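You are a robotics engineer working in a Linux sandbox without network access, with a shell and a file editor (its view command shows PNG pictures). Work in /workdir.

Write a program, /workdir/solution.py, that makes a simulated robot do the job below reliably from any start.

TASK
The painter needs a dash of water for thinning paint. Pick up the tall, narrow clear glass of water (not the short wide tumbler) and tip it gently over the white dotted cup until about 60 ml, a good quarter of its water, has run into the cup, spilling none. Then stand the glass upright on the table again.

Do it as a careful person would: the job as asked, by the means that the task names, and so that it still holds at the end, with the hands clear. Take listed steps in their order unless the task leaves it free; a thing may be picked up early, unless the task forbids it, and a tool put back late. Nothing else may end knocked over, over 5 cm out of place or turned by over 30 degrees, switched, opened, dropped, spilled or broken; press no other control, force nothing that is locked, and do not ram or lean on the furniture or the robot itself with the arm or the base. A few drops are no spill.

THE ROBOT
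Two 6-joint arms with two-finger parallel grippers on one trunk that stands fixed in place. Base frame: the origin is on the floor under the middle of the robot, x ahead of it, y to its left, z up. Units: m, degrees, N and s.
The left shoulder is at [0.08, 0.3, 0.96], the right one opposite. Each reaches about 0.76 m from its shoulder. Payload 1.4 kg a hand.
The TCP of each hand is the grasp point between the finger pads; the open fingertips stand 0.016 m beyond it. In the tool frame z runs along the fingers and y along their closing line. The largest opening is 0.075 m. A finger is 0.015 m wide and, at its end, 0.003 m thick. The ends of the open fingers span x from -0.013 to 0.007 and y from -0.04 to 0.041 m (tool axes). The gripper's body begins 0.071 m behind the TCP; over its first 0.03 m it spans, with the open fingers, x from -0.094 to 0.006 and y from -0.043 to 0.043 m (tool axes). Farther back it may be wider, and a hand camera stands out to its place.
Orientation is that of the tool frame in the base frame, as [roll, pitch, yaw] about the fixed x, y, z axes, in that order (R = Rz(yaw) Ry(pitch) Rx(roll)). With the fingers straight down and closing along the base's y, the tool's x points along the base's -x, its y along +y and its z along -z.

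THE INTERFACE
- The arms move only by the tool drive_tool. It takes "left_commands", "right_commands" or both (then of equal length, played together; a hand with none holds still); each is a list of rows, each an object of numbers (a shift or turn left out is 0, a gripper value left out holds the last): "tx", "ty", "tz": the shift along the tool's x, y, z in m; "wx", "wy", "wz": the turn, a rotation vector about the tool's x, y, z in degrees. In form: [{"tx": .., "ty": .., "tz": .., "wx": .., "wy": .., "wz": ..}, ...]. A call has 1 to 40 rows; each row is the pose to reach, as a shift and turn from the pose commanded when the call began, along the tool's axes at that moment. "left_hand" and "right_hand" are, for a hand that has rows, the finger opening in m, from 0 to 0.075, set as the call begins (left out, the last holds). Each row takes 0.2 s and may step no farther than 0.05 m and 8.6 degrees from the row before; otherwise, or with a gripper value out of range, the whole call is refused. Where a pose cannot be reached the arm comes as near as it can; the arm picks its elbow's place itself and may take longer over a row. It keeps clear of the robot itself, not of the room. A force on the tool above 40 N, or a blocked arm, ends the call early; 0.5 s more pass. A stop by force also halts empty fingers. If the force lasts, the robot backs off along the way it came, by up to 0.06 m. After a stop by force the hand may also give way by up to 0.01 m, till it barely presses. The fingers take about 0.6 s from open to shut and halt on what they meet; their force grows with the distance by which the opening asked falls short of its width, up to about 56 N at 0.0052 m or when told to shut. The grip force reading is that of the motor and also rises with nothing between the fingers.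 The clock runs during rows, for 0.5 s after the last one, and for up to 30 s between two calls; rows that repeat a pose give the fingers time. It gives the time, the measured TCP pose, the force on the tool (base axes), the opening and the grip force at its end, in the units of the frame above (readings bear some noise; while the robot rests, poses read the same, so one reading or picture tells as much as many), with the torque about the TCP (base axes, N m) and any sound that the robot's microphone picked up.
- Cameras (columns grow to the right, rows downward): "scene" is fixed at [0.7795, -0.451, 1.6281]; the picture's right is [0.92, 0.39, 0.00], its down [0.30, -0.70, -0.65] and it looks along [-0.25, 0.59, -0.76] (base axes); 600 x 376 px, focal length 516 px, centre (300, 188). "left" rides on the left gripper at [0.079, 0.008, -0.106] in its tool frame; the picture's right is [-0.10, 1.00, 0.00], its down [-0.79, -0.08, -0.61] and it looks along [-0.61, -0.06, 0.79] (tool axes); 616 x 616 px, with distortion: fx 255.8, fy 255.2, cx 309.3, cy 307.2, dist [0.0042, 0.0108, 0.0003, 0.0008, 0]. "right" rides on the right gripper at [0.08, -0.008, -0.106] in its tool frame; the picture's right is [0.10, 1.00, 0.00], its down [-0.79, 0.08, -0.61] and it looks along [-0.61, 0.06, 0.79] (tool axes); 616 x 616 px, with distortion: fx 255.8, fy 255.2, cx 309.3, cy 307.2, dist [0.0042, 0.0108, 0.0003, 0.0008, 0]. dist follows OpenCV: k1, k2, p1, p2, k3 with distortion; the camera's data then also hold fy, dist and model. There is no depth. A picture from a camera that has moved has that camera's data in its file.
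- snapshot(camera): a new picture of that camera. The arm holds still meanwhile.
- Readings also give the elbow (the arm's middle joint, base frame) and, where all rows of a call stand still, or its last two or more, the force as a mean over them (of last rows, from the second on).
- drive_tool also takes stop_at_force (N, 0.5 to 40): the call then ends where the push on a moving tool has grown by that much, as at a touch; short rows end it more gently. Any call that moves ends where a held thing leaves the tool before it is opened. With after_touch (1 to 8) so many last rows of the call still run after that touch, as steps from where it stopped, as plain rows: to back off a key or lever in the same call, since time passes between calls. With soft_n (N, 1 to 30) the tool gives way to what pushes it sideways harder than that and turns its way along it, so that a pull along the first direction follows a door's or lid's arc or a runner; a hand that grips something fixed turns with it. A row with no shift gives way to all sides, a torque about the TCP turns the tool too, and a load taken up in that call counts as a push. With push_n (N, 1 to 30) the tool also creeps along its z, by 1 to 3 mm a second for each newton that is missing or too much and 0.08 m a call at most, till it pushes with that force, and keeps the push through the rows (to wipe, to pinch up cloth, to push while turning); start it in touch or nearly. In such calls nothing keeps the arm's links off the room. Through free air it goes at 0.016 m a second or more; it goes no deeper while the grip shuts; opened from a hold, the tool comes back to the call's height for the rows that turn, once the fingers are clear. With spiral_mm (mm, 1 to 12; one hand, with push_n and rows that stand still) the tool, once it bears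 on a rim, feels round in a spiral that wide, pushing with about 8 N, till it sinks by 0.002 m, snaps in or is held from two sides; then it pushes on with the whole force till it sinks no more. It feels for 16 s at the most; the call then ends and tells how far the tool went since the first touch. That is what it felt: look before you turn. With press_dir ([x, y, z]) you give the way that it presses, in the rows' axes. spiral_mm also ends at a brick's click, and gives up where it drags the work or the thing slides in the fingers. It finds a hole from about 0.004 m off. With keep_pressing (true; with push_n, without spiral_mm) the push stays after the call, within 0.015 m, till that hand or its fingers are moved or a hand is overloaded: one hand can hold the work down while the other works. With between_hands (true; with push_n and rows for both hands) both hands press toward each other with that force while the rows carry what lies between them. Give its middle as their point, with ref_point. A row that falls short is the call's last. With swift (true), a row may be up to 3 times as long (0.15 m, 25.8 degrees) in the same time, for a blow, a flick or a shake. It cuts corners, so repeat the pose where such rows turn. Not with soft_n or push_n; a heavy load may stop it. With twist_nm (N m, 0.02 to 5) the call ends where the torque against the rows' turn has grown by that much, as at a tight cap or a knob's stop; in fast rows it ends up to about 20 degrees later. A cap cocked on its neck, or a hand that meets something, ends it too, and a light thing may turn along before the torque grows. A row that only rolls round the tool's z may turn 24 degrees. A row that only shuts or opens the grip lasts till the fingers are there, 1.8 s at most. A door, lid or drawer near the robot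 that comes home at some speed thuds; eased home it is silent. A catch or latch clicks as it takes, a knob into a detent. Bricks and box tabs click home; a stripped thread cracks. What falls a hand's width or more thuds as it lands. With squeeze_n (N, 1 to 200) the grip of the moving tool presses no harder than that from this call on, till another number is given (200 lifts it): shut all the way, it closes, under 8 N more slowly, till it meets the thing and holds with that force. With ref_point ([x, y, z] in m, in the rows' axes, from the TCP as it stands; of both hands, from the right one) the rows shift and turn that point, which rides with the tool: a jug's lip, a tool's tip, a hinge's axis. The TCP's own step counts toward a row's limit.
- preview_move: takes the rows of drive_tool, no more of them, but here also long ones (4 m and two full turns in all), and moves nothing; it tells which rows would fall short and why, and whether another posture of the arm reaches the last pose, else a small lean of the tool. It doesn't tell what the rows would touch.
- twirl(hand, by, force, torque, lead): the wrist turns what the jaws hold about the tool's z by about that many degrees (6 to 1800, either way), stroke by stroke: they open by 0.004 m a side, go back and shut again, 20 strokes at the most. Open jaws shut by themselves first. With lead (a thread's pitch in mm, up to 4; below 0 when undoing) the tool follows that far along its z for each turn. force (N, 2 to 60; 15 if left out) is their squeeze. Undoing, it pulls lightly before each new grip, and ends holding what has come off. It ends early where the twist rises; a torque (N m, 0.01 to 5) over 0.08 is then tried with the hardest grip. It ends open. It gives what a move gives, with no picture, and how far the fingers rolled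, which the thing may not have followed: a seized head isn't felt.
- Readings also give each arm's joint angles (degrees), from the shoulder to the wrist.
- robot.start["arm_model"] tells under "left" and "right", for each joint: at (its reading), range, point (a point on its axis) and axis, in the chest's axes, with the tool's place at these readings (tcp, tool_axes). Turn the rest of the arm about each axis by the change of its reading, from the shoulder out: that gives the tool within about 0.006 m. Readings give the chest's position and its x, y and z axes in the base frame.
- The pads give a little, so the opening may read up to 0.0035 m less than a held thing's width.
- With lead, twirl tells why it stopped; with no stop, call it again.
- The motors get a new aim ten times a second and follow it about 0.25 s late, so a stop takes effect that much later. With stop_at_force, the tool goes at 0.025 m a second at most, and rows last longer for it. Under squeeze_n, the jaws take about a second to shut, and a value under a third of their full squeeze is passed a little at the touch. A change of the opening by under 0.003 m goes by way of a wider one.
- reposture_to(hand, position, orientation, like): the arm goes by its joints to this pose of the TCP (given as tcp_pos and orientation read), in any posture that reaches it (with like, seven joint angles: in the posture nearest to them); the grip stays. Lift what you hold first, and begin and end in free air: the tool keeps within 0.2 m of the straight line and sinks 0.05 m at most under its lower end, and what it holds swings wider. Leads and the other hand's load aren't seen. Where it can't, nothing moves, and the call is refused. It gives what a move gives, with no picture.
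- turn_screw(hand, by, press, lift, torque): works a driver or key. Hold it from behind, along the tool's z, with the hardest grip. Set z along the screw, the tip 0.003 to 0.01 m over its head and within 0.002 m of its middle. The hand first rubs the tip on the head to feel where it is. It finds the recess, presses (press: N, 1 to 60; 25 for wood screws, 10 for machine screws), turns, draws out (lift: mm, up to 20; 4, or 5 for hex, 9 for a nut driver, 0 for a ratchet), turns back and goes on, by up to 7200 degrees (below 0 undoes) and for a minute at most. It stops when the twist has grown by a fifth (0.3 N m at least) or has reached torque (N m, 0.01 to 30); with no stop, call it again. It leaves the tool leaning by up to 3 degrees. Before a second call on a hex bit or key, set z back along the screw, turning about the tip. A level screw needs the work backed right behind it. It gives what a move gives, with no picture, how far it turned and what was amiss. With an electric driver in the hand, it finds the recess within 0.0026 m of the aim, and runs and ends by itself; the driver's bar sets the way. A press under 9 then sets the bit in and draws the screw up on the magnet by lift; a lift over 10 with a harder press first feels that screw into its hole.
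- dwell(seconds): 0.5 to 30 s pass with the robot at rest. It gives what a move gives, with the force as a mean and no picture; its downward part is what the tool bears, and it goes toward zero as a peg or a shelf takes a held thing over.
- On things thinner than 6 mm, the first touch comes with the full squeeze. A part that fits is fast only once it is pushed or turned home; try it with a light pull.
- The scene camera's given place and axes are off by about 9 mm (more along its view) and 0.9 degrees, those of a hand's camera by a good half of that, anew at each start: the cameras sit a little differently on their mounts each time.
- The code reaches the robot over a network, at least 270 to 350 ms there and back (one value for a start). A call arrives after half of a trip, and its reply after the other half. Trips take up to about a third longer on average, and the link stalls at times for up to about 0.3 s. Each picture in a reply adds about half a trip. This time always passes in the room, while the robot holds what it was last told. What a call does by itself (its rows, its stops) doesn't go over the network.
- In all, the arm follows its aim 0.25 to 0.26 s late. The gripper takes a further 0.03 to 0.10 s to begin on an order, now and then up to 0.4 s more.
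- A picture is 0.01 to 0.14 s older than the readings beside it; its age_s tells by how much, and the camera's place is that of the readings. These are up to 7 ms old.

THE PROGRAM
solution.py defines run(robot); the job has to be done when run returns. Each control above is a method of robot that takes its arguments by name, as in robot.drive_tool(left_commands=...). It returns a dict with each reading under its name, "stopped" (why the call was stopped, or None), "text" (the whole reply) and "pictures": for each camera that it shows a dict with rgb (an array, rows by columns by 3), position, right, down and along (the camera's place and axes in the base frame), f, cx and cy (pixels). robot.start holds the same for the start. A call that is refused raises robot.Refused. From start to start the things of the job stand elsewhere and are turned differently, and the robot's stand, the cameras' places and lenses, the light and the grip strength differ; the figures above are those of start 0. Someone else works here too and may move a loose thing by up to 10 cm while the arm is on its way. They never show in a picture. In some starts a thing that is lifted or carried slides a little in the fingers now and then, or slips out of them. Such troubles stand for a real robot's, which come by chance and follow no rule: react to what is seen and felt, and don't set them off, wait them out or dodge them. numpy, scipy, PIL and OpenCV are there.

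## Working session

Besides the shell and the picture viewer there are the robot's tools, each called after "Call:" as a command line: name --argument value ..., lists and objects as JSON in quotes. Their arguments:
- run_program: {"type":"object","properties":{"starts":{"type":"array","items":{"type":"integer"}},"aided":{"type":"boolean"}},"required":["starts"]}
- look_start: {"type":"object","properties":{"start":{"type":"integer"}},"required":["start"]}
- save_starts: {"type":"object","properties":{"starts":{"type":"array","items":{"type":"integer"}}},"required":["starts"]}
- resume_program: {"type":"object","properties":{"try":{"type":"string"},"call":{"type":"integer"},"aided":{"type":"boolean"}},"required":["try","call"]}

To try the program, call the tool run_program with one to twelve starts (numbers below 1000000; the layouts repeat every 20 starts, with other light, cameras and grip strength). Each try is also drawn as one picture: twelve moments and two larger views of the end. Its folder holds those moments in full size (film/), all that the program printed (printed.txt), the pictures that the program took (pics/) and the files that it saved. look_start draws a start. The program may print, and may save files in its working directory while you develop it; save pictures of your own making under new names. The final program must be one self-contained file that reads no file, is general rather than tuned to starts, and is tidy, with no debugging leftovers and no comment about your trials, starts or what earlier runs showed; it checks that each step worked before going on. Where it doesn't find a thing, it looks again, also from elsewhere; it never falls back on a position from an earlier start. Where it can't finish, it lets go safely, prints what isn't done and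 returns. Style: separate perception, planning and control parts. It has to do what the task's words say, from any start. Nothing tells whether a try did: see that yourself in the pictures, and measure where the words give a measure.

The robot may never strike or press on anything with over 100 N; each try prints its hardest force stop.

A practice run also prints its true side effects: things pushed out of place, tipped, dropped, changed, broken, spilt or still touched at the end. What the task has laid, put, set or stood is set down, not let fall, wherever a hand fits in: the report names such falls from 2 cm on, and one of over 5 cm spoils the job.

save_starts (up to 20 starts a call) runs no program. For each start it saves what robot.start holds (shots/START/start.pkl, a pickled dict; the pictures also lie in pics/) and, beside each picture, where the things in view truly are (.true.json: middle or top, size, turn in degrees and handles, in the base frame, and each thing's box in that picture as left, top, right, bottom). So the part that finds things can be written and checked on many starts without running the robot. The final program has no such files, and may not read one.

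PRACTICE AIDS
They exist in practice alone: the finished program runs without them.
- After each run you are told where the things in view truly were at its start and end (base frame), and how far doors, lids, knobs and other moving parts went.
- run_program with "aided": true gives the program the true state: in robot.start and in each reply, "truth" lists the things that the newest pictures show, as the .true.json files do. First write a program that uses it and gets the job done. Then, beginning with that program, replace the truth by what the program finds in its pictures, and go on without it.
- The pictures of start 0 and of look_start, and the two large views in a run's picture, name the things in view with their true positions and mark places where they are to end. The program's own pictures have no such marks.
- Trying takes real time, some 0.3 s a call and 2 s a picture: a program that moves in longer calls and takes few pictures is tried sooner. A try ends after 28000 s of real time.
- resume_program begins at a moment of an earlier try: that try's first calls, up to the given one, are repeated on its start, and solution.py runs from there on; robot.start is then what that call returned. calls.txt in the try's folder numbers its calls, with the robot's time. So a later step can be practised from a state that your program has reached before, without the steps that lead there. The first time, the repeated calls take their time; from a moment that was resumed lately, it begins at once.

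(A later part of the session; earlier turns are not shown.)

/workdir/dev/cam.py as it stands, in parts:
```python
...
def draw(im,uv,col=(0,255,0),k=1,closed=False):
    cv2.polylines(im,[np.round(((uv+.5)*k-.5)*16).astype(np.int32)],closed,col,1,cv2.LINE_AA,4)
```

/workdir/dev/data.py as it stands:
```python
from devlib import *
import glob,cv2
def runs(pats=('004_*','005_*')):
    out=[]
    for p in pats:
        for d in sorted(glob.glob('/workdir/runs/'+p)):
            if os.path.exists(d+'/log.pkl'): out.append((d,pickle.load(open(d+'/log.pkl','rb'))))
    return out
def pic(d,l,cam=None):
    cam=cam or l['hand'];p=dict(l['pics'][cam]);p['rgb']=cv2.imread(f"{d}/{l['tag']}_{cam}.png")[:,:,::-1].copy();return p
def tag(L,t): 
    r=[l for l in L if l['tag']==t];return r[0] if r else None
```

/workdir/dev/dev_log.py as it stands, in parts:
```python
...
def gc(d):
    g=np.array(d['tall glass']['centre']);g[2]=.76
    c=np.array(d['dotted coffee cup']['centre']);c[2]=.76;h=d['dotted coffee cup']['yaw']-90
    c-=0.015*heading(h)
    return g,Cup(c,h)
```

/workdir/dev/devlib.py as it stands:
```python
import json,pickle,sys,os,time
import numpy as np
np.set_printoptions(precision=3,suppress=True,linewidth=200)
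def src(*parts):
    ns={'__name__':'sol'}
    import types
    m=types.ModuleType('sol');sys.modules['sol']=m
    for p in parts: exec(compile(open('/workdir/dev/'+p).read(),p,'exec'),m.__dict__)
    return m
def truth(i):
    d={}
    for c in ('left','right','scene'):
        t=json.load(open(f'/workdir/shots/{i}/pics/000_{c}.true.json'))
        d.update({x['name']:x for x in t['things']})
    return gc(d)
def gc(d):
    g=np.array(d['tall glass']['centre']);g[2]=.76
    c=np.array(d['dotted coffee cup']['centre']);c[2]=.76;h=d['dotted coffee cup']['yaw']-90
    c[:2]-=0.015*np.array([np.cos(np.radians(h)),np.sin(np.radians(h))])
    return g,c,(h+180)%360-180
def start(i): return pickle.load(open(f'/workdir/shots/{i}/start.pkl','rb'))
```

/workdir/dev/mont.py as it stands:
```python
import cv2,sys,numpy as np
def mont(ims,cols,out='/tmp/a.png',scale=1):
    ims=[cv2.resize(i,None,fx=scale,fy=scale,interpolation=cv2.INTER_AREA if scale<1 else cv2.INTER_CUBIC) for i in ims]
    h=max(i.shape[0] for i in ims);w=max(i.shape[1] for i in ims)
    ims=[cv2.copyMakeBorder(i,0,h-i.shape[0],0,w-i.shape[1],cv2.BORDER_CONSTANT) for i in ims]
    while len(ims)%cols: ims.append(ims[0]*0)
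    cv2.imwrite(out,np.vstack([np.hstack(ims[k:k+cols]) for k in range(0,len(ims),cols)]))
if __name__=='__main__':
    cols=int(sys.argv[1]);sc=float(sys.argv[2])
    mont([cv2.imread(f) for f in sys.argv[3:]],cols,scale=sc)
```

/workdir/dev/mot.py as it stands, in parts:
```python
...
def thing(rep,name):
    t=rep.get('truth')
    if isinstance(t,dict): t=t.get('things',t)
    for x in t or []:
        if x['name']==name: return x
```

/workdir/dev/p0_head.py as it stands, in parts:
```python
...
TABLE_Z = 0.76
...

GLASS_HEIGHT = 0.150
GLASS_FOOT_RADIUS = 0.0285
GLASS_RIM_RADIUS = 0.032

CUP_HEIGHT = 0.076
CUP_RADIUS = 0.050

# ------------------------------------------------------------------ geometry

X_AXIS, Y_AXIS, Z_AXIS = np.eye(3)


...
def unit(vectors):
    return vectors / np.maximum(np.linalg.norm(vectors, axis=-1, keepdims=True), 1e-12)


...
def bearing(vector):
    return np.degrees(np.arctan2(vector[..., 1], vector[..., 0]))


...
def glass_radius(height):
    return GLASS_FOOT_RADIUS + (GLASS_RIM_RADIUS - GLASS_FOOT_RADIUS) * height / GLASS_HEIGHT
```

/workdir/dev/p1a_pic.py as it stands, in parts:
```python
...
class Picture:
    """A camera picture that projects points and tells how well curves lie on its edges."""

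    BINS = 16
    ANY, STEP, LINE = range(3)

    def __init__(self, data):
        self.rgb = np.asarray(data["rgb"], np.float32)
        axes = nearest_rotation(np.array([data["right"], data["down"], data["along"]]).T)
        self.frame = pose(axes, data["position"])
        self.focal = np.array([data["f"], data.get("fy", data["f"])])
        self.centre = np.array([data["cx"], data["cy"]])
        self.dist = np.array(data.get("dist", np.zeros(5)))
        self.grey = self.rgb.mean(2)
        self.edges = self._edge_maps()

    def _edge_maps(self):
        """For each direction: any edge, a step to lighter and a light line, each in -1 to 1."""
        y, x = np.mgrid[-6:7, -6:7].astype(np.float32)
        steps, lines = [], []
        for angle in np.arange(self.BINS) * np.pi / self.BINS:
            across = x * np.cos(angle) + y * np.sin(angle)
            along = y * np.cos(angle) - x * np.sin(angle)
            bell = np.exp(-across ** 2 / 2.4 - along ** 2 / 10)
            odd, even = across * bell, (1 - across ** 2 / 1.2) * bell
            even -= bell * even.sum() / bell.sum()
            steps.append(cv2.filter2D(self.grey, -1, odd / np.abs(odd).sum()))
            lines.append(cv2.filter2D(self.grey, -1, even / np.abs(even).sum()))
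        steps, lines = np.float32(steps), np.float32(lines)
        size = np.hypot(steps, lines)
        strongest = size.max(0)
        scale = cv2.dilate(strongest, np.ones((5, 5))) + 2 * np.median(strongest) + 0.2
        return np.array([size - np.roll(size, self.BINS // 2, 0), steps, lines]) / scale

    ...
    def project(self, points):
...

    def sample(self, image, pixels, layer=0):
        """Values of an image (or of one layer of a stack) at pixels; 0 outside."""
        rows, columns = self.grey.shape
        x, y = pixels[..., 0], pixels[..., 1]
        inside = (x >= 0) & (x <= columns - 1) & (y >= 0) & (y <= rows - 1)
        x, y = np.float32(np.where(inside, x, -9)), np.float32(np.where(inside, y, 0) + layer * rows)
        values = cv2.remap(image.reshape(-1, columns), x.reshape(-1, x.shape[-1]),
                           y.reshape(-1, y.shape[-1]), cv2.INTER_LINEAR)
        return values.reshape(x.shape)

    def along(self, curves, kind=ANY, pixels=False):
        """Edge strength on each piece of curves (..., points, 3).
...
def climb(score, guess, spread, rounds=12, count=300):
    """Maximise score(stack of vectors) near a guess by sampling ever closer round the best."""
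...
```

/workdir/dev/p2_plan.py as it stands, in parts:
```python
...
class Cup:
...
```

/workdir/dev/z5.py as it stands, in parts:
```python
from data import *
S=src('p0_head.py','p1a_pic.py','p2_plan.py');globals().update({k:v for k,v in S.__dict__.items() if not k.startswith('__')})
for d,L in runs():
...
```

```bash
cd /workdir/dev; python - <<'E'
s=open('p0_head.py').read()
a=s.index('GLASS_HEIGHT =');b=s.index('# ------------------------------------------------------------------ geometry')
s=s[:a]+'''GLASS_HEIGHT = 0.150
GLASS_FOOT_RADIUS = 0.0297
GLASS_RIM_RADIUS = 0.0316
GLASS_BASE = 0.0137  # thickness of its bottom
GLASS_WALL = 0.0012
FULL_LEVEL = 0.097   # level at which the glass holds four helpings, nearly

CUP_HEIGHT = 0.076
CUP_RADIUS = 0.050

'''+s[b:]
open('p0_head.py','w').write(s)
E
cat > c1.py <<'E'
from data import *;from mont import *;from cam import draw
S=src('p0_head.py','p1a_pic.py');globals().update({k:v for k,v in S.__dict__.items() if not k.startswith('__')})
class Body:
    def __init__(self, feet, axes, eye):
        self.feet, self.axes = feet, unit(np.broadcast_to(axes, feet.shape))
        self.eye_height = ((eye - feet) * self.axes).sum(1, keepdims=True)
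        out = eye - feet - self.axes * self.eye_height
        self.eye_range = np.linalg.norm(out, axis=1, keepdims=True)
        self.front = out / self.eye_range
        self.left = np.cross(self.front, self.axes)
    def points(self, radius, height, angle):
        radius, height, angle = (np.atleast_2d(v)[..., None] for v in (radius, height, angle))
        out = np.cos(angle) * self.front[:, None] + np.sin(angle) * self.left[:, None]
        return self.feet[:, None] + height * self.axes[:, None] + radius * out
    def grazing(self, radius, slope=0.0, height=0.0):
        return np.arccos(np.clip((radius + slope * (self.eye_height - height)) / self.eye_range, -1, 1))
ZS=np.array([.008,.02,.035,.05,.068])
def cupc(B,h,p):
    ri,zi,ro,zo,eps=p[:5];prof=p[5:10];hr,hz,ha,hb=p[10:14]
    ah=np.radians(bearing(B.front)-h)[:,None];sq=lambda a:1+eps*np.cos(4*(a-ah))
    a=np.linspace(-np.pi,np.pi,49);c={}
    c['in']=B.points(ri*sq(a),zi,a)
    a=B.grazing(ro)*np.linspace(.9,-.9,21);c['out']=B.points(ro*sq(a),zo,a)
    z=np.linspace(.01,.068,15);pf=np.polyfit(ZS,prof,3);r=np.polyval(pf,z);sl=np.polyval(np.polyder(pf),z);a=B.grazing(r,sl,z)
    c['l']=B.points(r*sq(a),z,a);c['r']=B.points(r*sq(-a),z,-a)[:,::-1]
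    t=np.linspace(-1.7,1.7,17);c['h']=B.points(hr+ha*np.cos(t),hz+hb*np.sin(t),ah)
    return c
def flanks(curve,eye,w):
    side=unit(np.cross(np.gradient(curve,axis=1),curve-eye))*w
    return curve+side,(curve-side)[:,::-1]
def cups(P,B,h,p,det=False):
    c=cupc(B,h,p);v={k:P.along(c[k],1).mean(1) for k in('in','out','l','r')}
    v['h']=sum(P.along(f,1).mean(1) for f in flanks(c['h'],P.position,p[14]))/2
    return v if det else (2*v['in']+v['out']+.5*v['l']+.5*v['r']+.5*v['h'])/4.5
p0=np.array([.0445,.074,.0475,.072,.04,.028,.036,.041,.044,.046,.058,.045,.016,.02,.005])
if __name__=='__main__':
  F=[]
  for i in range(20):
    g,c,h=truth(i);P=Picture(start(i)['pictures']['scene']);P.edges=P.edges[:2].astype(np.float32);F.append([P,c,h,np.zeros(5),0])
  for d,L in runs():
    if d[-2:] in('22','31','20'):
        for t in('t30','t55'):
            g,c,h=gc(L[0]['truth']);P=Picture(pic(d,tag(L,t)));P.edges=P.edges[:2].astype(np.float32);F.append([P,c,h,np.zeros(5),1])
  body=lambda f,x:Body(f[1]+x[:,:3],np.c_[x[:,3:5],np.ones(len(x))],f[0].position)
  p=p0.copy()
  from scipy.optimize import minimize
  for it in range(4):
    for f in F:
        sp=np.array([.012,.012,.012,.04,.04]) if f[4] else np.array([.012,.012,.004,.005,.005])
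        sc=lambda x:cups(f[0],body(f,x),f[2],p)-.01*((x/sp)**2).sum(1)
        if it==0:
            Z=np.random.default_rng(0).normal(size=(20000,5))*sp;v=sc(Z);f[3]=max((climb(sc,Z[i],sp/4) for i in np.argsort(-v)[:4]),key=lambda r:r[1])[0]
        else: f[3]=climb(sc,f[3],sp/6)[0]
    u=np.r_[[.001]*4,.01,[.001]*10]
    r=minimize(lambda y:-sum((1+2*f[4])*cups(f[0],body(f,f[3][None]),f[2],p+y*u)[0] for f in F)+.003*y@y,np.zeros(15),method='Powell',options=dict(maxfev=900,xtol=.1))
    p=p+r.x*u;print((p*1000).round(1),r.fun)
  ims=[]
  for f in F:
    P=f[0];B=body(f,f[3][None]);print((f[3]*1000).round(),{k:round(float(v[0]),2) for k,v in cups(P,B,f[2],p,True).items()})
    k=1.1 if f[4] else 3;im=cv2.resize(P.rgb[:,:,::-1].astype(np.uint8),None,fx=k,fy=k);c=cupc(B,f[2],p)
    for n in('in','out','l','r'): draw(im,P.project(c[n][0]),k=k)
    for e in flanks(c['h'],P.position,p[14]): draw(im,P.project(e[0]),(0,0,255),k=k)
    im=cv2.copyMakeBorder(im,300,300,300,300,0);u=(P.project(B.feet[0]+[0,0,.04])*k).astype(int)+300;ims.append(im[u[1]-160:u[1]+160,u[0]-160:u[0]+160])
  mont(ims[:9]+ims[20:],5)
E
time python c1.py
```

```text
[45.  74.1 48.4 72.2 13.7 31.4 35.4 42.1 44.3 45.  58.6 46.4 14.5 20.   5.4] -15.865948506155831
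[45.1 74.1 48.7 72.3  7.5 31.4 35.4 42.1 44.3 45.  58.7 46.8 14.6 20.2  5.2] -16.775306454263767
[45.1 74.1 48.8 72.3  3.6 31.4 35.5 42.  44.3 45.1 59.5 47.5 14.6 20.1  5.3] -17.007721483171075
[45.1 74.1 48.8 72.3  3.6 31.4 35.5 42.1 44.3 45.1 59.9 47.9 14.7 20.   5.4] -17.12237495090573
[-16. -10.   1.  -0.   0.] {'in': 0.53, 'out': 0.24, 'l': 0.69, 'r': 0.79, 'h': 0.02}
[4. 6. 2. 1. 0.] {'in': 0.57, 'out': 0.08, 'l': 0.47, 'r': 0.75, 'h': 0.02}
[-10.   0.   1.  -1.   0.] {'in': 0.56, 'out': 0.49, 'l': 0.54, 'r': 0.75, 'h': -0.02}
[-11.   9.   0.  -0.   0.] {'in': 0.54, 'out': 0.26, 'l': 0.8, 'r': 0.67, 'h': 0.0}
[-26.   6.  -2.  -1.   1.] {'in': 0.34, 'out': 0.41, 'l': 0.73, 'r': 0.29, 'h': -0.08}
[ 5.  7.  3. -0.  0.] {'in': 0.6, 'out': 0.37, 'l': 0.76, 'r': 0.67, 'h': 0.05}
[ 1. -6. -1. -0.  1.] {'in': 0.61, 'out': 0.09, 'l': 0.51, 'r': 0.65, 'h': -0.08}
[-5.  5.  4.  1.  1.] {'in': 0.58, 'out': 0.19, 'l': 0.52, 'r': 0.58, 'h': -0.01}
[-13.   5.  -2.  -0.   1.] {'in': 0.37, 'out': 0.45, 'l': 0.69, 'r': 0.36, 'h': -0.05}
[ 9. 13. -4. -2. -0.] {'in': 0.53, 'out': 0.27, 'l': 0.7, 'r': 0.74, 'h': -0.01}
[ -4. -16.   0.  -0.  -0.] {'in': 0.64, 'out': -0.1, 'l': 0.2, 'r': 0.42, 'h': -0.1}
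[-29. -10.   2.   0.   0.] {'in': 0.53, 'out': 0.37, 'l': 0.73, 'r': 0.56, 'h': -0.11}
[-1. -6.  2. -0. -1.] {'in': 0.53, 'out': 0.29, 'l': 0.69, 'r': 0.78, 'h': 0.01}
[-3. -9.  1.  0. -1.] {'in': 0.59, 'out': 0.33, 'l': 0.81, 'r': 0.73, 'h': -0.04}
[-10.   5.   0.  -1.   0.] {'in': 0.54, 'out': 0.26, 'l': 0.79, 'r': 0.68, 'h': 0.03}
[ 3.  1.  2. -0.  0.] {'in': 0.54, 'out': 0.47, 'l': 0.41, 'r': 0.71, 'h': 0.02}
[ 5.  2. -0. -0.  0.] {'in': 0.58, 'out': 0.28, 'l': 0.75, 'r': 0.76, 'h': -0.0}
[-11.   8.   0.  -0.   1.] {'in': 0.59, 'out': 0.28, 'l': 0.7, 'r': 0.64, 'h': 0.06}
[  0. -35.  -6.   0.   1.] {'in': 0.39, 'out': 0.36, 'l': 0.23, 'r': 0.8, 'h': -0.07}
[8. 1. 0. 0. 1.] {'in': 0.47, 'out': 0.25, 'l': 0.76, 'r': 0.76, 'h': -0.01}
[10.  4.  5. 19. -8.] {'in': 0.61, 'out': 0.7, 'l': 0.0, 'r': 0.57, 'h': 0.0}
[  6.  11.   3.  20. -40.] {'in': 0.67, 'out': 0.62, 'l': 0.24, 'r': 0.2, 'h': 0.04}
[  1.  -3. -22.  85.  65.] {'in': 0.68, 'out': 0.68, 'l': 0.13, 'r': 0.51, 'h': 0.02}
[  9.  -2. -23.  87.  33.] {'in': 0.57, 'out': 0.38, 'l': 0.09, 'r': 0.25, 'h': 0.13}
[  3.   8.  -3. -17.  64.] {'in': 0.71, 'out': 0.6, 'l': 0.5, 'r': 0.14, 'h': 0.03}
[ -4.  -2.   3. -13.  51.] {'in': 0.29, 'out': 0.49, 'l': 0.54, 'r': 0.63, 'h': -0.03}
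real	1m15.463s
user	1m13.063s
sys	0m2.796s
```

View /tmp/a.png

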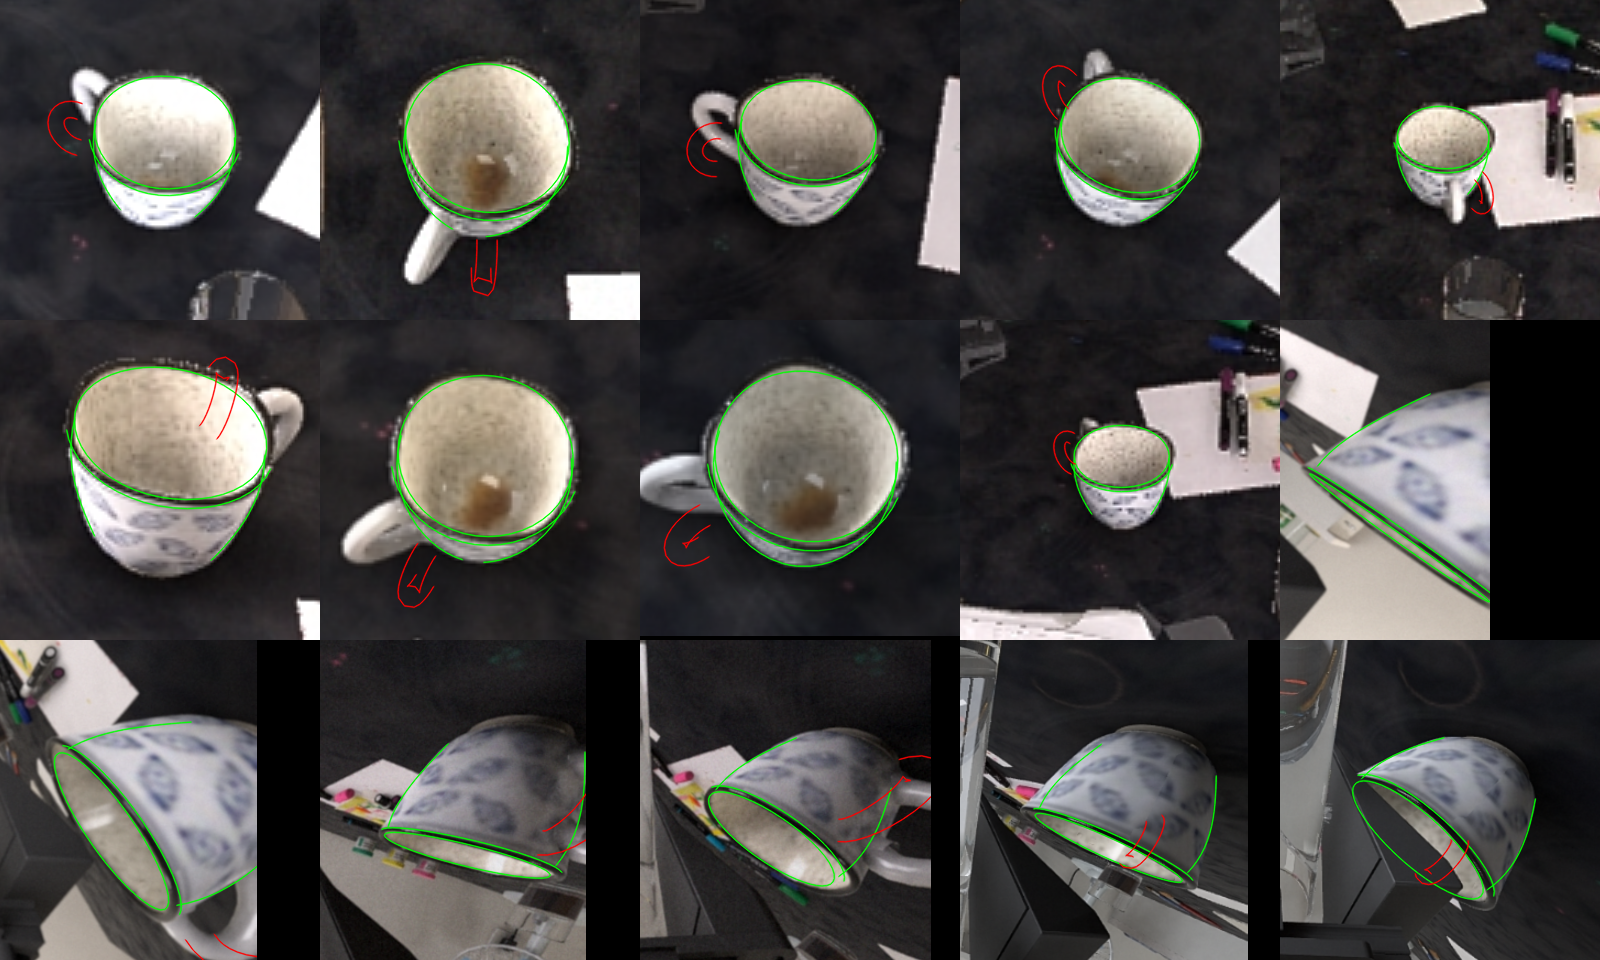

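```bash
cd /workdir/dev; python - <<'E'
s=open('c1.py').read()
s=s.replace("ah=np.radians(bearing(B.front)-h)[:,None]","ah=np.radians(bearing(B.front)-h-p[15])[:,None]")
s=s.replace(".058,.045,.016,.02,.005])",".06,.045,.022,.022,.006,-30])").replace("u=np.r_[[.001]*4,.01,[.001]*10]","u=np.r_[[.001]*4,.01,[.001]*10,2]").replace("np.zeros(15)","np.zeros(16)")
s=s.replace("p0=np.array([.0445,.074,.0475,.072,.04,.028,.036,.041,.044,.046,","p0=np.array([.045,.074,.0485,.072,.035,.031,.036,.042,.0445,.046,")
open('c1.py','w').write(s)
E
time python c1.py
```

```text
[    45.2     73.9     48.7     72.2     32.6     32.      35.8     42.      44.6     45.9     58.4     45.8     19.9     19.7      5.8 -27241.8] -20.380278572820565
[    45.2     73.9     48.7     72.2     32.6     32.      35.8     42.      44.6     45.9     58.4     45.8     19.9     19.8      5.8 -27241.5] -20.64753997274447
[    45.2     73.9     48.7     72.2     32.6     32.      35.8     42.      44.6     45.9     58.4     45.8     19.9     19.8      5.8 -27241.5] -20.648329290547977
[    45.2     73.9     48.7     72.2     32.6     32.      35.8     42.      44.6     45.9     58.4     45.8     19.9     19.7      5.8 -27241. ] -20.65212174396705
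[-16. -10.   1.  -0.   0.] {'in': 0.61, 'out': 0.29, 'l': 0.79, 'r': 0.77, 'h': 0.45}
[4. 5. 2. 0. 1.] {'in': 0.67, 'out': 0.2, 'l': 0.5, 'r': 0.71, 'h': 0.44}
[-10.   1.   1.  -0.  -0.] {'in': 0.6, 'out': 0.53, 'l': 0.5, 'r': 0.8, 'h': 0.74}
[-11.  10.  -0.  -1.   0.] {'in': 0.59, 'out': 0.32, 'l': 0.77, 'r': 0.69, 'h': 0.3}
[-26.   6.  -2.  -0.   1.] {'in': 0.31, 'out': 0.44, 'l': 0.66, 'r': 0.26, 'h': 0.32}
[ 6.  7.  5. -1. -1.] {'in': 0.7, 'out': 0.48, 'l': 0.76, 'r': 0.69, 'h': 0.39}
[ 1. -6. -1.  1.  1.] {'in': 0.75, 'out': 0.25, 'l': 0.47, 'r': 0.59, 'h': 0.42}
[-5.  5.  4.  1.  1.] {'in': 0.69, 'out': 0.31, 'l': 0.61, 'r': 0.56, 'h': 0.5}
[-12.   4.  -2.  -0.   2.] {'in': 0.35, 'out': 0.47, 'l': 0.68, 'r': 0.33, 'h': 0.2}
[ 8. 13. -5. -2. -0.] {'in': 0.64, 'out': 0.51, 'l': 0.7, 'r': 0.7, 'h': 0.38}
[ -4. -15.   0.  -0.   0.] {'in': 0.79, 'out': 0.08, 'l': 0.22, 'r': 0.38, 'h': 0.15}
[-29. -11.   2.   1.   0.] {'in': 0.6, 'out': 0.46, 'l': 0.76, 'r': 0.57, 'h': 0.59}
[-1. -5.  2.  1. -0.] {'in': 0.62, 'out': 0.35, 'l': 0.75, 'r': 0.72, 'h': 0.3}
[-3. -9.  1.  0. -0.] {'in': 0.67, 'out': 0.37, 'l': 0.81, 'r': 0.75, 'h': 0.35}
[-10.   7.  -1.   0.   1.] {'in': 0.6, 'out': 0.35, 'l': 0.78, 'r': 0.7, 'h': 0.47}
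[ 3.  1.  1. -0. -0.] {'in': 0.61, 'out': 0.6, 'l': 0.39, 'r': 0.72, 'h': 0.73}
[ 4.  2. -1. -0.  0.] {'in': 0.64, 'out': 0.36, 'l': 0.76, 'r': 0.76, 'h': 0.33}
[-11.   7.  -0.   0.   2.] {'in': 0.69, 'out': 0.35, 'l': 0.6, 'r': 0.71, 'h': 0.38}
[  2. -34.  -7.   0.   1.] {'in': 0.38, 'out': 0.37, 'l': 0.21, 'r': 0.79, 'h': 0.51}
[ 8.  1.  0. -1.  0.] {'in': 0.48, 'out': 0.26, 'l': 0.76, 'r': 0.81, 'h': 0.27}
[ 9.  5.  5. 18. -7.] {'in': 0.63, 'out': 0.71, 'l': 0.0, 'r': 0.59, 'h': 0.0}
[  6.   3.   5.  23. -23.] {'in': 0.73, 'out': 0.83, 'l': 0.26, 'r': 0.35, 'h': 0.44}
[  0.  -4. -21.  86.  62.] {'in': 0.7, 'out': 0.7, 'l': 0.12, 'r': 0.52, 'h': -0.0}
[ -2.  -6. -18.  92.  62.] {'in': 0.74, 'out': 0.72, 'l': 0.09, 'r': 0.51, 'h': 0.05}
[ -0.  -1.  -1. -20.  75.] {'in': 0.75, 'out': 0.66, 'l': 0.56, 'r': 0.72, 'h': 0.07}
[ -4.  -2.   3. -13.  59.] {'in': 0.32, 'out': 0.72, 'l': 0.62, 'r': 0.74, 'h': 0.02}
real	1m52.045s
user	1m48.034s
sys	0m4.197s
```

View /tmp/a.png

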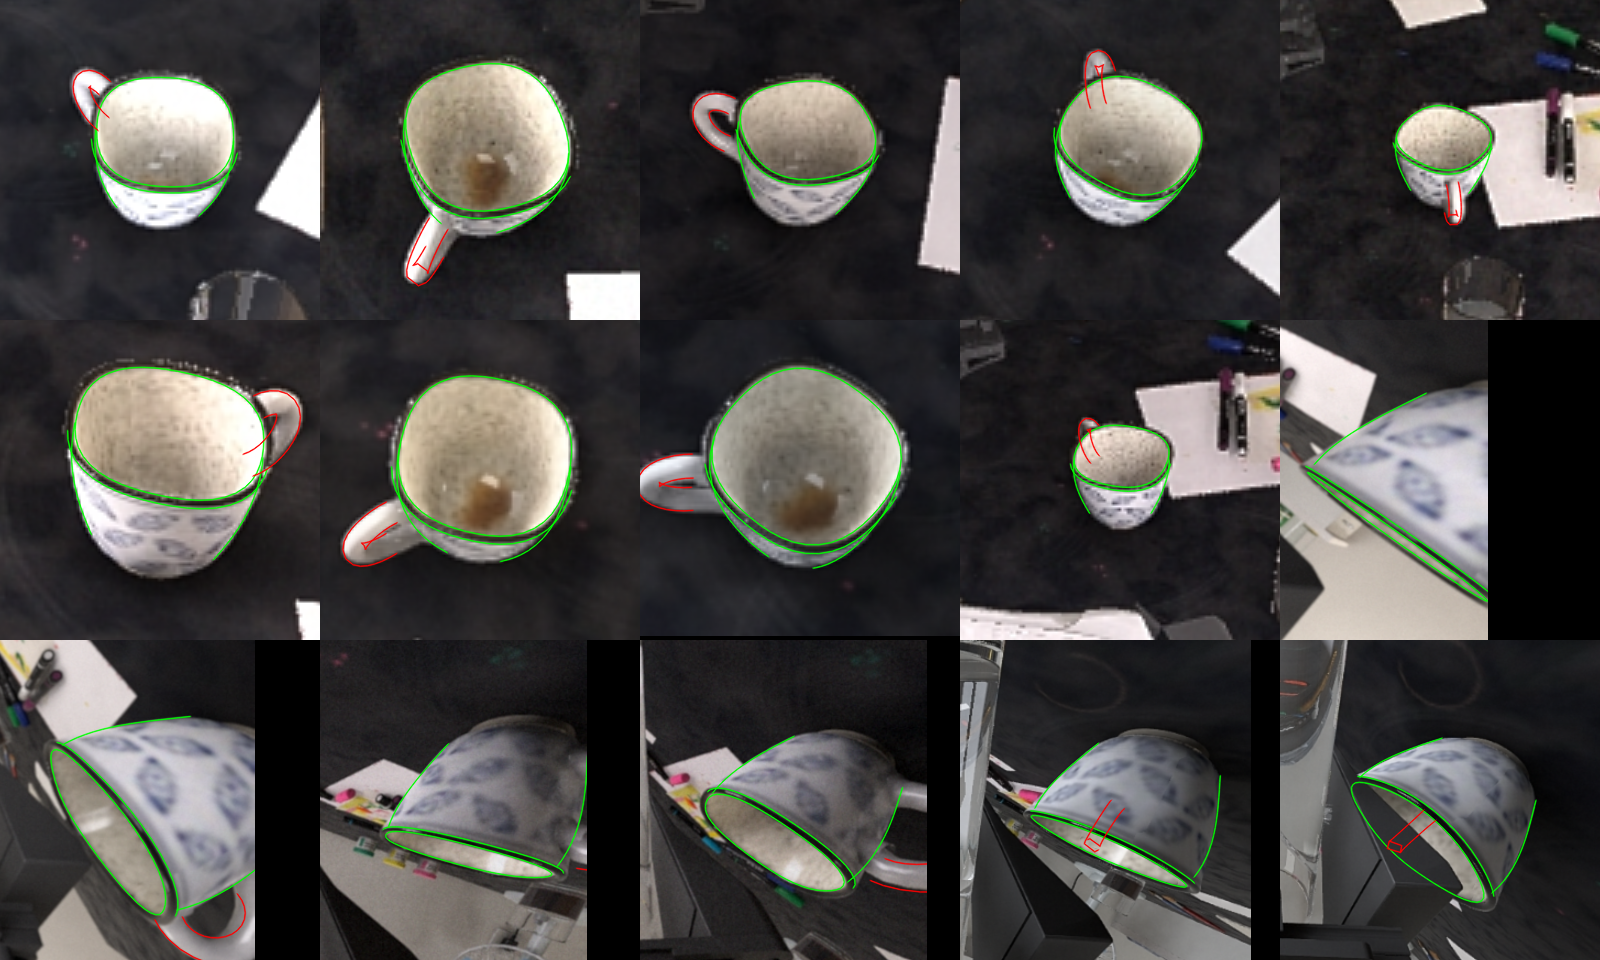

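```bash
cd /workdir/dev; python - <<'E'
s=open('p1a_pic.py').read()
a=s.index('    def sample(');
s=s[:a]+'''    def along(self, curves, kind=ANY):
        """Mean edge strength along curves (..., points, 3); what is out of view counts as 0.

        A STEP counts positive where the picture is lighter on the right of the way.
        """
        pixels = self.project(curves)
        way = np.diff(pixels, axis=-2)
        normal = np.rint(np.arctan2(way[..., 0], -way[..., 1]) * self.BINS / np.pi).astype(int)
        x, y = np.moveaxis(pixels[..., :-1, :] + way / 2, -1, 0)
        rows, columns = self.grey.shape
        inside = (x >= 0) & (x <= columns - 1) & (y >= 0) & (y <= rows - 1)
        values = cv2.remap(self.edges[kind].reshape(-1, columns), np.float32(np.where(inside, x, -9)),
                           np.float32(np.where(inside, y, 0) + normal % self.BINS * rows),
                           cv2.INTER_LINEAR)
        if kind == self.STEP:
            values = values * (1 - 2 * (normal // self.BINS % 2))
        return values.mean(-1)


def climb(score, guess, spread, rounds=12, count=300):
    """Maximise score(stack of vectors) near a guess by sampling ever closer round the best."""
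    random = np.random.default_rng(0)
    best, shape = np.array(guess, float), np.diag(np.array(spread, float) ** 2)
    for _ in range(rounds):
        tries = np.vstack([best, random.multivariate_normal(best, shape, count, method="eigh")])
        values = score(tries)
        elite = tries[np.argsort(-values)[:count // 15]]
        away = elite - elite[0]
        best, shape = elite[0], 0.25 * shape + 0.5 * away.T @ away / len(away)
    return best, values.max()


def search(score, tries, spread, keep=8):
    """The best of the climbs from the most promising tries."""
    values = np.concatenate([score(part) for part in np.array_split(tries, len(tries) // 2000 + 1)])
    results = []
    for _ in range(keep):
        first = tries[np.argmax(values)]
        results.append(climb(score, first, spread))
        values[np.all(np.abs(tries - first) <= spread, axis=1)] = -np.inf
    return max(results, key=lambda result: result[1])


def scatter(spread, count=16000):
    """Random vectors round zero, the narrow ones more often."""
    random = np.random.default_rng(0)
    return random.normal(size=(count, len(spread))) * spread * random.uniform(0.3, 1.2, (count, 1))


'''
s=s.replace('''    ANY, STEP, LINE = range(3)''','''    ANY, STEP = range(2)''')
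s=s.replace('''        self.rgb = np.asarray(data["rgb"], np.float32)
''','').replace('self.grey = self.rgb.mean(2)','self.grey = np.asarray(data["rgb"], np.float32).mean(2)')
s=s.replace('For each direction: any edge, a step to lighter and a light line, each in -1 to 1.','For each direction: any edge and a step to lighter, each in -1 to 1.')
s=s.replace('np.array([size - np.roll(size, self.BINS // 2, 0), steps, lines]) / scale','np.float32([size - np.roll(size, self.BINS // 2, 0), steps]) / np.float32(scale)')
open('p1a_old.py','w').write(open('p1a_pic.py').read())
open('p1a_pic.py','w').write(s)
s=open('devlib.py').read()
s=s.replace("return g,c,(h+180)%360-180","return g,c,(h-27.2+180)%360-180")
open('devlib.py','w').write(s)
E
cat > p1b_see.py <<'E'
class Body:
    """Placements of a round thing. Angles (radians) run clockwise from the side facing the eye."""

    def __init__(self, feet, axes, eye):
        self.feet, self.axes = feet, unit(np.broadcast_to(axes, feet.shape))
        self.eye_height = ((eye - feet) * self.axes).sum(1, keepdims=True)
        out = eye - feet - self.axes * self.eye_height
        self.eye_range = np.linalg.norm(out, axis=1, keepdims=True)
        self.front = out / self.eye_range
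        self.left = np.cross(self.front, self.axes)

    def points(self, radius, height, angle):
        radius, height, angle = (np.atleast_2d(v)[..., None] for v in (radius, height, angle))
        out = np.cos(angle) * self.front[:, None] + np.sin(angle) * self.left[:, None]
        return self.feet[:, None] + height * self.axes[:, None] + radius * out

    def grazing(self, radius, slope=0.0, height=0.0):
        """Angle at which the line of sight grazes a wall of this radius and slope at this height."""
        reach = radius + slope * (self.eye_height - height)
        return np.arccos(np.clip(reach / self.eye_range, -1, 1))

    def front_arc(self, radius, height):
        return self.points(radius, height, self.grazing(radius) * np.linspace(-0.85, 0.85, 21))


FULL_TURN = np.linspace(-np.pi, np.pi, 41)


def glass_sides(body):
    heights = np.linspace(0.004, GLASS_HEIGHT - 0.004, 33)
    angle = body.grazing(GLASS_FOOT_RADIUS, (GLASS_RIM_RADIUS - GLASS_FOOT_RADIUS) / GLASS_HEIGHT)
    return (body.points(glass_radius(heights), heights, angle),
            body.points(glass_radius(heights), heights, -angle)[:, ::-1])


def glass_rim(body):
    return body.points(GLASS_RIM_RADIUS - GLASS_WALL / 2, GLASS_HEIGHT - 0.0005, FULL_TURN)


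def glass_from_above(picture, body):
    """How well placements of the filled glass match a picture taken from well above it."""
    sides = sum(picture.along(side) + picture.along(side, Picture.STEP) for side in glass_sides(body))
    surface = body.points(inner_radius(FULL_LEVEL), FULL_LEVEL, np.linspace(2.0, 2 * np.pi - 2.0, 15))
    return (sides / 2 + 2 * picture.along(glass_rim(body)) + picture.along(surface, Picture.STEP)
            + picture.along(body.front_arc(inner_radius(GLASS_BASE), GLASS_BASE), Picture.STEP)) / 6


def glass_from_near(picture, body, level):
    """How well placements of the glass match a picture from the hand (level None: it is tipped)."""
    foot = body.front_arc(GLASS_FOOT_RADIUS, 0.0004)
    bottom = body.front_arc(inner_radius(GLASS_BASE), GLASS_BASE)
    total = (sum(picture.along(side) for side in glass_sides(body))
             + 1.2 * picture.along(glass_rim(body))
             + 0.5 * (picture.along(foot) + picture.along(foot, Picture.STEP))
             + 0.3 * (picture.along(bottom) + picture.along(bottom, Picture.STEP))
             - 0.5 * picture.along(body.front_arc(GLASS_FOOT_RADIUS, -0.007)))
    if level is None:
        return total / 4.8
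    return (total + 0.6 * picture.along(body.front_arc(inner_radius(level), level))) / 5.4


def cup_match(picture, body, handles=None):
    """How well placements of the cup, with these bearings of its handle, match a picture.

    The cup is light with a dark rim; it is a rounded square with the handle on a corner.
    """
    corner = 0.0 if handles is None else np.radians(bearing(body.front) - handles)[:, None]
    bulge = 0.0 if handles is None else 0.033

    def wall(radius, height, angle):
        return body.points(radius * (1 + bulge * np.cos(4 * (angle - corner))), height, angle)

    heights = np.linspace(0.010, 0.068, 13)
    radii = np.polyval(CUP_PROFILE, heights)
    grazing = body.grazing(radii, np.polyval(np.polyder(CUP_PROFILE), heights), heights)
    curves = [(2.0, wall(0.0452, 0.0739, FULL_TURN)),
              (1.0, wall(0.0487, 0.0722, body.grazing(0.0487) * np.linspace(0.9, -0.9, 21))),
              (0.5, wall(radii, heights, grazing)), (0.5, wall(radii, heights, -grazing)[:, ::-1])]
    if handles is not None:
        bend = np.linspace(-1.7, 1.7, 15)
        loop = body.points(0.0584 + 0.02 * np.cos(bend), 0.046 + 0.02 * np.sin(bend), corner)
        aside = 0.0058 * unit(np.cross(np.gradient(loop, axis=1), loop - picture.position))
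        curves += [(0.3, loop + aside), (0.3, (loop - aside)[:, ::-1])]
    return sum(weight * picture.along(curve, Picture.STEP) for weight, curve in curves) / 4.3


def table_places():
    """A fine grid on the part of the table that the arms can reach."""
    x, y = np.mgrid[0.36:0.90:0.003, -0.45:0.45:0.003]
    return np.column_stack([x.ravel(), y.ravel(), np.full(x.size, TABLE_Z)])


def height_penalty(feet):
    return 0.01 * ((feet[:, 2] - TABLE_Z) / 0.005) ** 2


def find_glass(picture):
    """The foot of the tall glass anywhere on the table, and the score of the match."""
    def score(feet):
        return glass_from_above(picture, Body(feet, Z_AXIS, picture.position)) - height_penalty(feet)

    return search(score, table_places(), (0.004, 0.004, 0.002))


def find_cup(picture):
    """The cup anywhere on the table, and the score of the match."""
    def score(tries):
        body = Body(tries[:, :3], Z_AXIS, picture.position)
        handles = tries[:, 3] if tries.shape[1] > 3 else None
        return cup_match(picture, body, handles) - height_penalty(tries)

    foot, _ = search(score, table_places(), (0.004, 0.004, 0.002))
    tries = np.array([(*foot, handle) for handle in np.arange(0.0, 360, 5)])
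    best, value = search(score, tries, (0.002, 0.002, 0.002, 12.0))
    return Cup(best[:3], best[3]), value


E
python - <<'E'
s=open('/workdir/dev/p0_head.py').read()
s=s.replace("CUP_RADIUS = 0.050\n","CUP_RADIUS = 0.050\nCUP_PROFILE = np.polyfit((0.008, 0.020, 0.035, 0.050, 0.068),  # radius of its wall by height\n                         (0.032, 0.0358, 0.042, 0.0446, 0.0459), 3)\n")
s=s.rstrip('\n')+'''


def inner_radius(height):
    return glass_radius(height) - GLASS_WALL


'''
open('/workdir/dev/p0_head.py','w').write(s)
E
cat > s1.py <<'E'
from data import *
S=src('p0_head.py','p1a_pic.py','p1b_see.py','p2_plan.py');globals().update({k:v for k,v in S.__dict__.items() if not k.startswith('__')})
cam=sys.argv[1]
for i in map(int,sys.argv[2:]):
    t0=time.time();g,c,h=truth(i);P=Picture(start(i)['pictures'][cam]);f,s=find_glass(P);C,sc=find_cup(P)
    pl=table_places();far=lambda p:pl[np.linalg.norm(pl-p,axis=1)>.06]
    s2=search(lambda x:glass_from_above(P,Body(x,Z_AXIS,P.position))-height_penalty(x),far(g),(.004,.004,.002),4)[1]
    c2=search(lambda x:cup_match(P,Body(x,Z_AXIS,P.position))-height_penalty(x),far(c),(.004,.004,.002),4)[1]
    r=lambda v:(v*1000).round().astype(int)
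    print(i,'g',r(f-g),f'{s:.2f}/{s2:.2f}','c',r(C.foot-c),f'{sc:.2f}/{c2:.2f}','h',round((C.handle-h+180)%360-180),'diff',r(C.foot-c-f+g)[:2],round(time.time()-t0))
E
(python s1.py scene 0 1 2 3 4 5 6 7 8 9 > /tmp/o1 & python s1.py scene 10 11 12 13 14 15 16 17 18 19 > /tmp/o2; wait); cat /tmp/o1 /tmp/o2
```

```text
0 g [-15 -12   4] 0.53/0.23 c [-16 -10   1] 0.60/0.19 h 1 diff [-2  2] 7
1 g [5 4 6] 0.47/0.21 c [5 5 3] 0.57/0.13 h -1 diff [0 1] 8
2 g [-12  -5   7] 0.54/0.26 c [-10   0   2] 0.66/0.17 h 0 diff [2 5] 6
3 g [-9 10  1] 0.59/0.22 c [-11  11  -1] 0.56/0.18 h 1 diff [-2  0] 8
4 g [-20   7   0] 0.38/0.26 c [-26   7  -3] 0.43/0.19 h 3 diff [-6  1] 6
5 g [8 6 7] 0.53/0.23 c [7 7 6] 0.65/0.16 h 0 diff [0 1] 8
6 g [ 1 -4  3] 0.56/0.30 c [ 0 -6 -1] 0.58/0.15 h 0 diff [-1 -2] 7
7 g [-3  4  4] 0.48/0.21 c [-5  6  5] 0.59/0.16 h 0 diff [-2  1] 8
8 g [-11   2   2] 0.44/0.25 c [-12   6  -3] 0.42/0.19 h 0 diff [-1  4] 8
9 g [11 18  0] 0.43/0.22 c [ 8 13 -5] 0.62/0.18 h 1 diff [-3 -5] 9
10 g [ -6 -17  -2] 0.52/0.23 c [ -4 -15   1] 0.48/0.17 h 1 diff [2 1] 7
11 g [-26 -12   5] 0.55/0.24 c [-29 -10   2] 0.63/0.20 h 1 diff [-3  1] 7
12 g [ 1 -7  7] 0.54/0.21 c [-1 -6  3] 0.57/0.22 h 1 diff [-2  2] 8
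13 g [ 2 -9  4] 0.54/0.27 c [-3 -9  1] 0.63/0.16 h 2 diff [-5  1] 7
14 g [-10   6   2] 0.52/0.25 c [-11   7  -2] 0.59/0.21 h 0 diff [-1  1] 6
15 g [ 2 -2  5] 0.55/0.23 c [3 1 2] 0.65/0.17 h 0 diff [1 3] 7
16 g [5 0 4] 0.57/0.26 c [4 2 0] 0.60/0.20 h 0 diff [-1  2] 7
17 g [-13   6  -1] 0.39/0.21 c [-11   8   0] 0.61/0.17 h 1 diff [1 2] 8
18 g [ -8 -33  -1] 0.45/0.22 c [  1 -37  -4] 0.44/0.18 h 2 diff [ 8 -4] 7
19 g [ 9 -2  2] 0.51/0.22 c [8 1 1] 0.50/0.20 h 0 diff [-1  3] 8
```

```bash
cd /workdir/dev; (python s1.py left 0 1 2 3 4 5 6 7 > /tmp/o1 & python s1.py right 0 1 2 3 4 5 6 7 > /tmp/o2; wait); cat /tmp/o1 /tmp/o2; python mont.py 4 0.6 ../shots/{0,1,2,3}/pics/000_{left,right}.png
```

```text
0 g [-31  80  -2] 0.32/0.32 c [ 270 -212   -4] 0.26/0.20 h -155 diff [ 301 -292] 8
1 g [ -6  -6 -10] 0.31/0.18 c [ 246 -212   -6] 0.24/0.19 h 37 diff [ 252 -205] 9
2 g [23 13 -1] 0.23/0.20 c [-2 14 -2] 0.48/0.17 h 5 diff [-24   1] 10
3 g [182 158  -2] 0.20/0.20 c [107  84   0] 0.27/0.21 h 176 diff [-75 -74] 10
4 g [ 4  5 -4] 0.33/0.21 c [ 2  1 -3] 0.34/0.18 h -85 diff [-2 -4] 8
5 g [-8 37 -9] 0.28/0.28 c [ 185 -105    1] 0.24/0.20 h -74 diff [ 194 -142] 9
6 g [-5 13 -4] 0.34/0.18 c [-12   9   3] 0.21/0.16 h 13 diff [-7 -4] 8
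7 g [ 2 -9  3] 0.30/0.16 c [ 0 -5 -3] 0.34/0.16 h 85 diff [-1  4] 7
0 g [-77 -68   1] 0.20/0.20 c [  33 -137    4] 0.26/0.22 h -124 diff [110 -69] 8
1 g [ 14 -24  -2] 0.30/0.18 c [  82 -200    7] 0.20/0.17 h 109 diff [  69 -177] 10
2 g [12 -3 -1] 0.41/0.18 c [167 -99   0] 0.25/0.19 h -149 diff [155 -97] 10
3 g [-7  4 -5] 0.29/0.17 c [101 -76  -2] 0.27/0.24 h 107 diff [108 -80] 10
4 g [-12   3  -3] 0.32/0.23 c [  37 -170    3] 0.27/0.22 h -33 diff [  49 -173] 9
5 g [36  5 -2] 0.27/0.20 c [166 -12  -1] 0.31/0.27 h 150 diff [130 -16] 9
6 g [ 23 -17   4] 0.30/0.21 c [196  -4  -1] 0.26/0.21 h 7 diff [173  13] 8
7 g [  3 -14  -6] 0.32/0.22 c [174 -55   2] 0.24/0.20 h 62 diff [170 -41] 9
```

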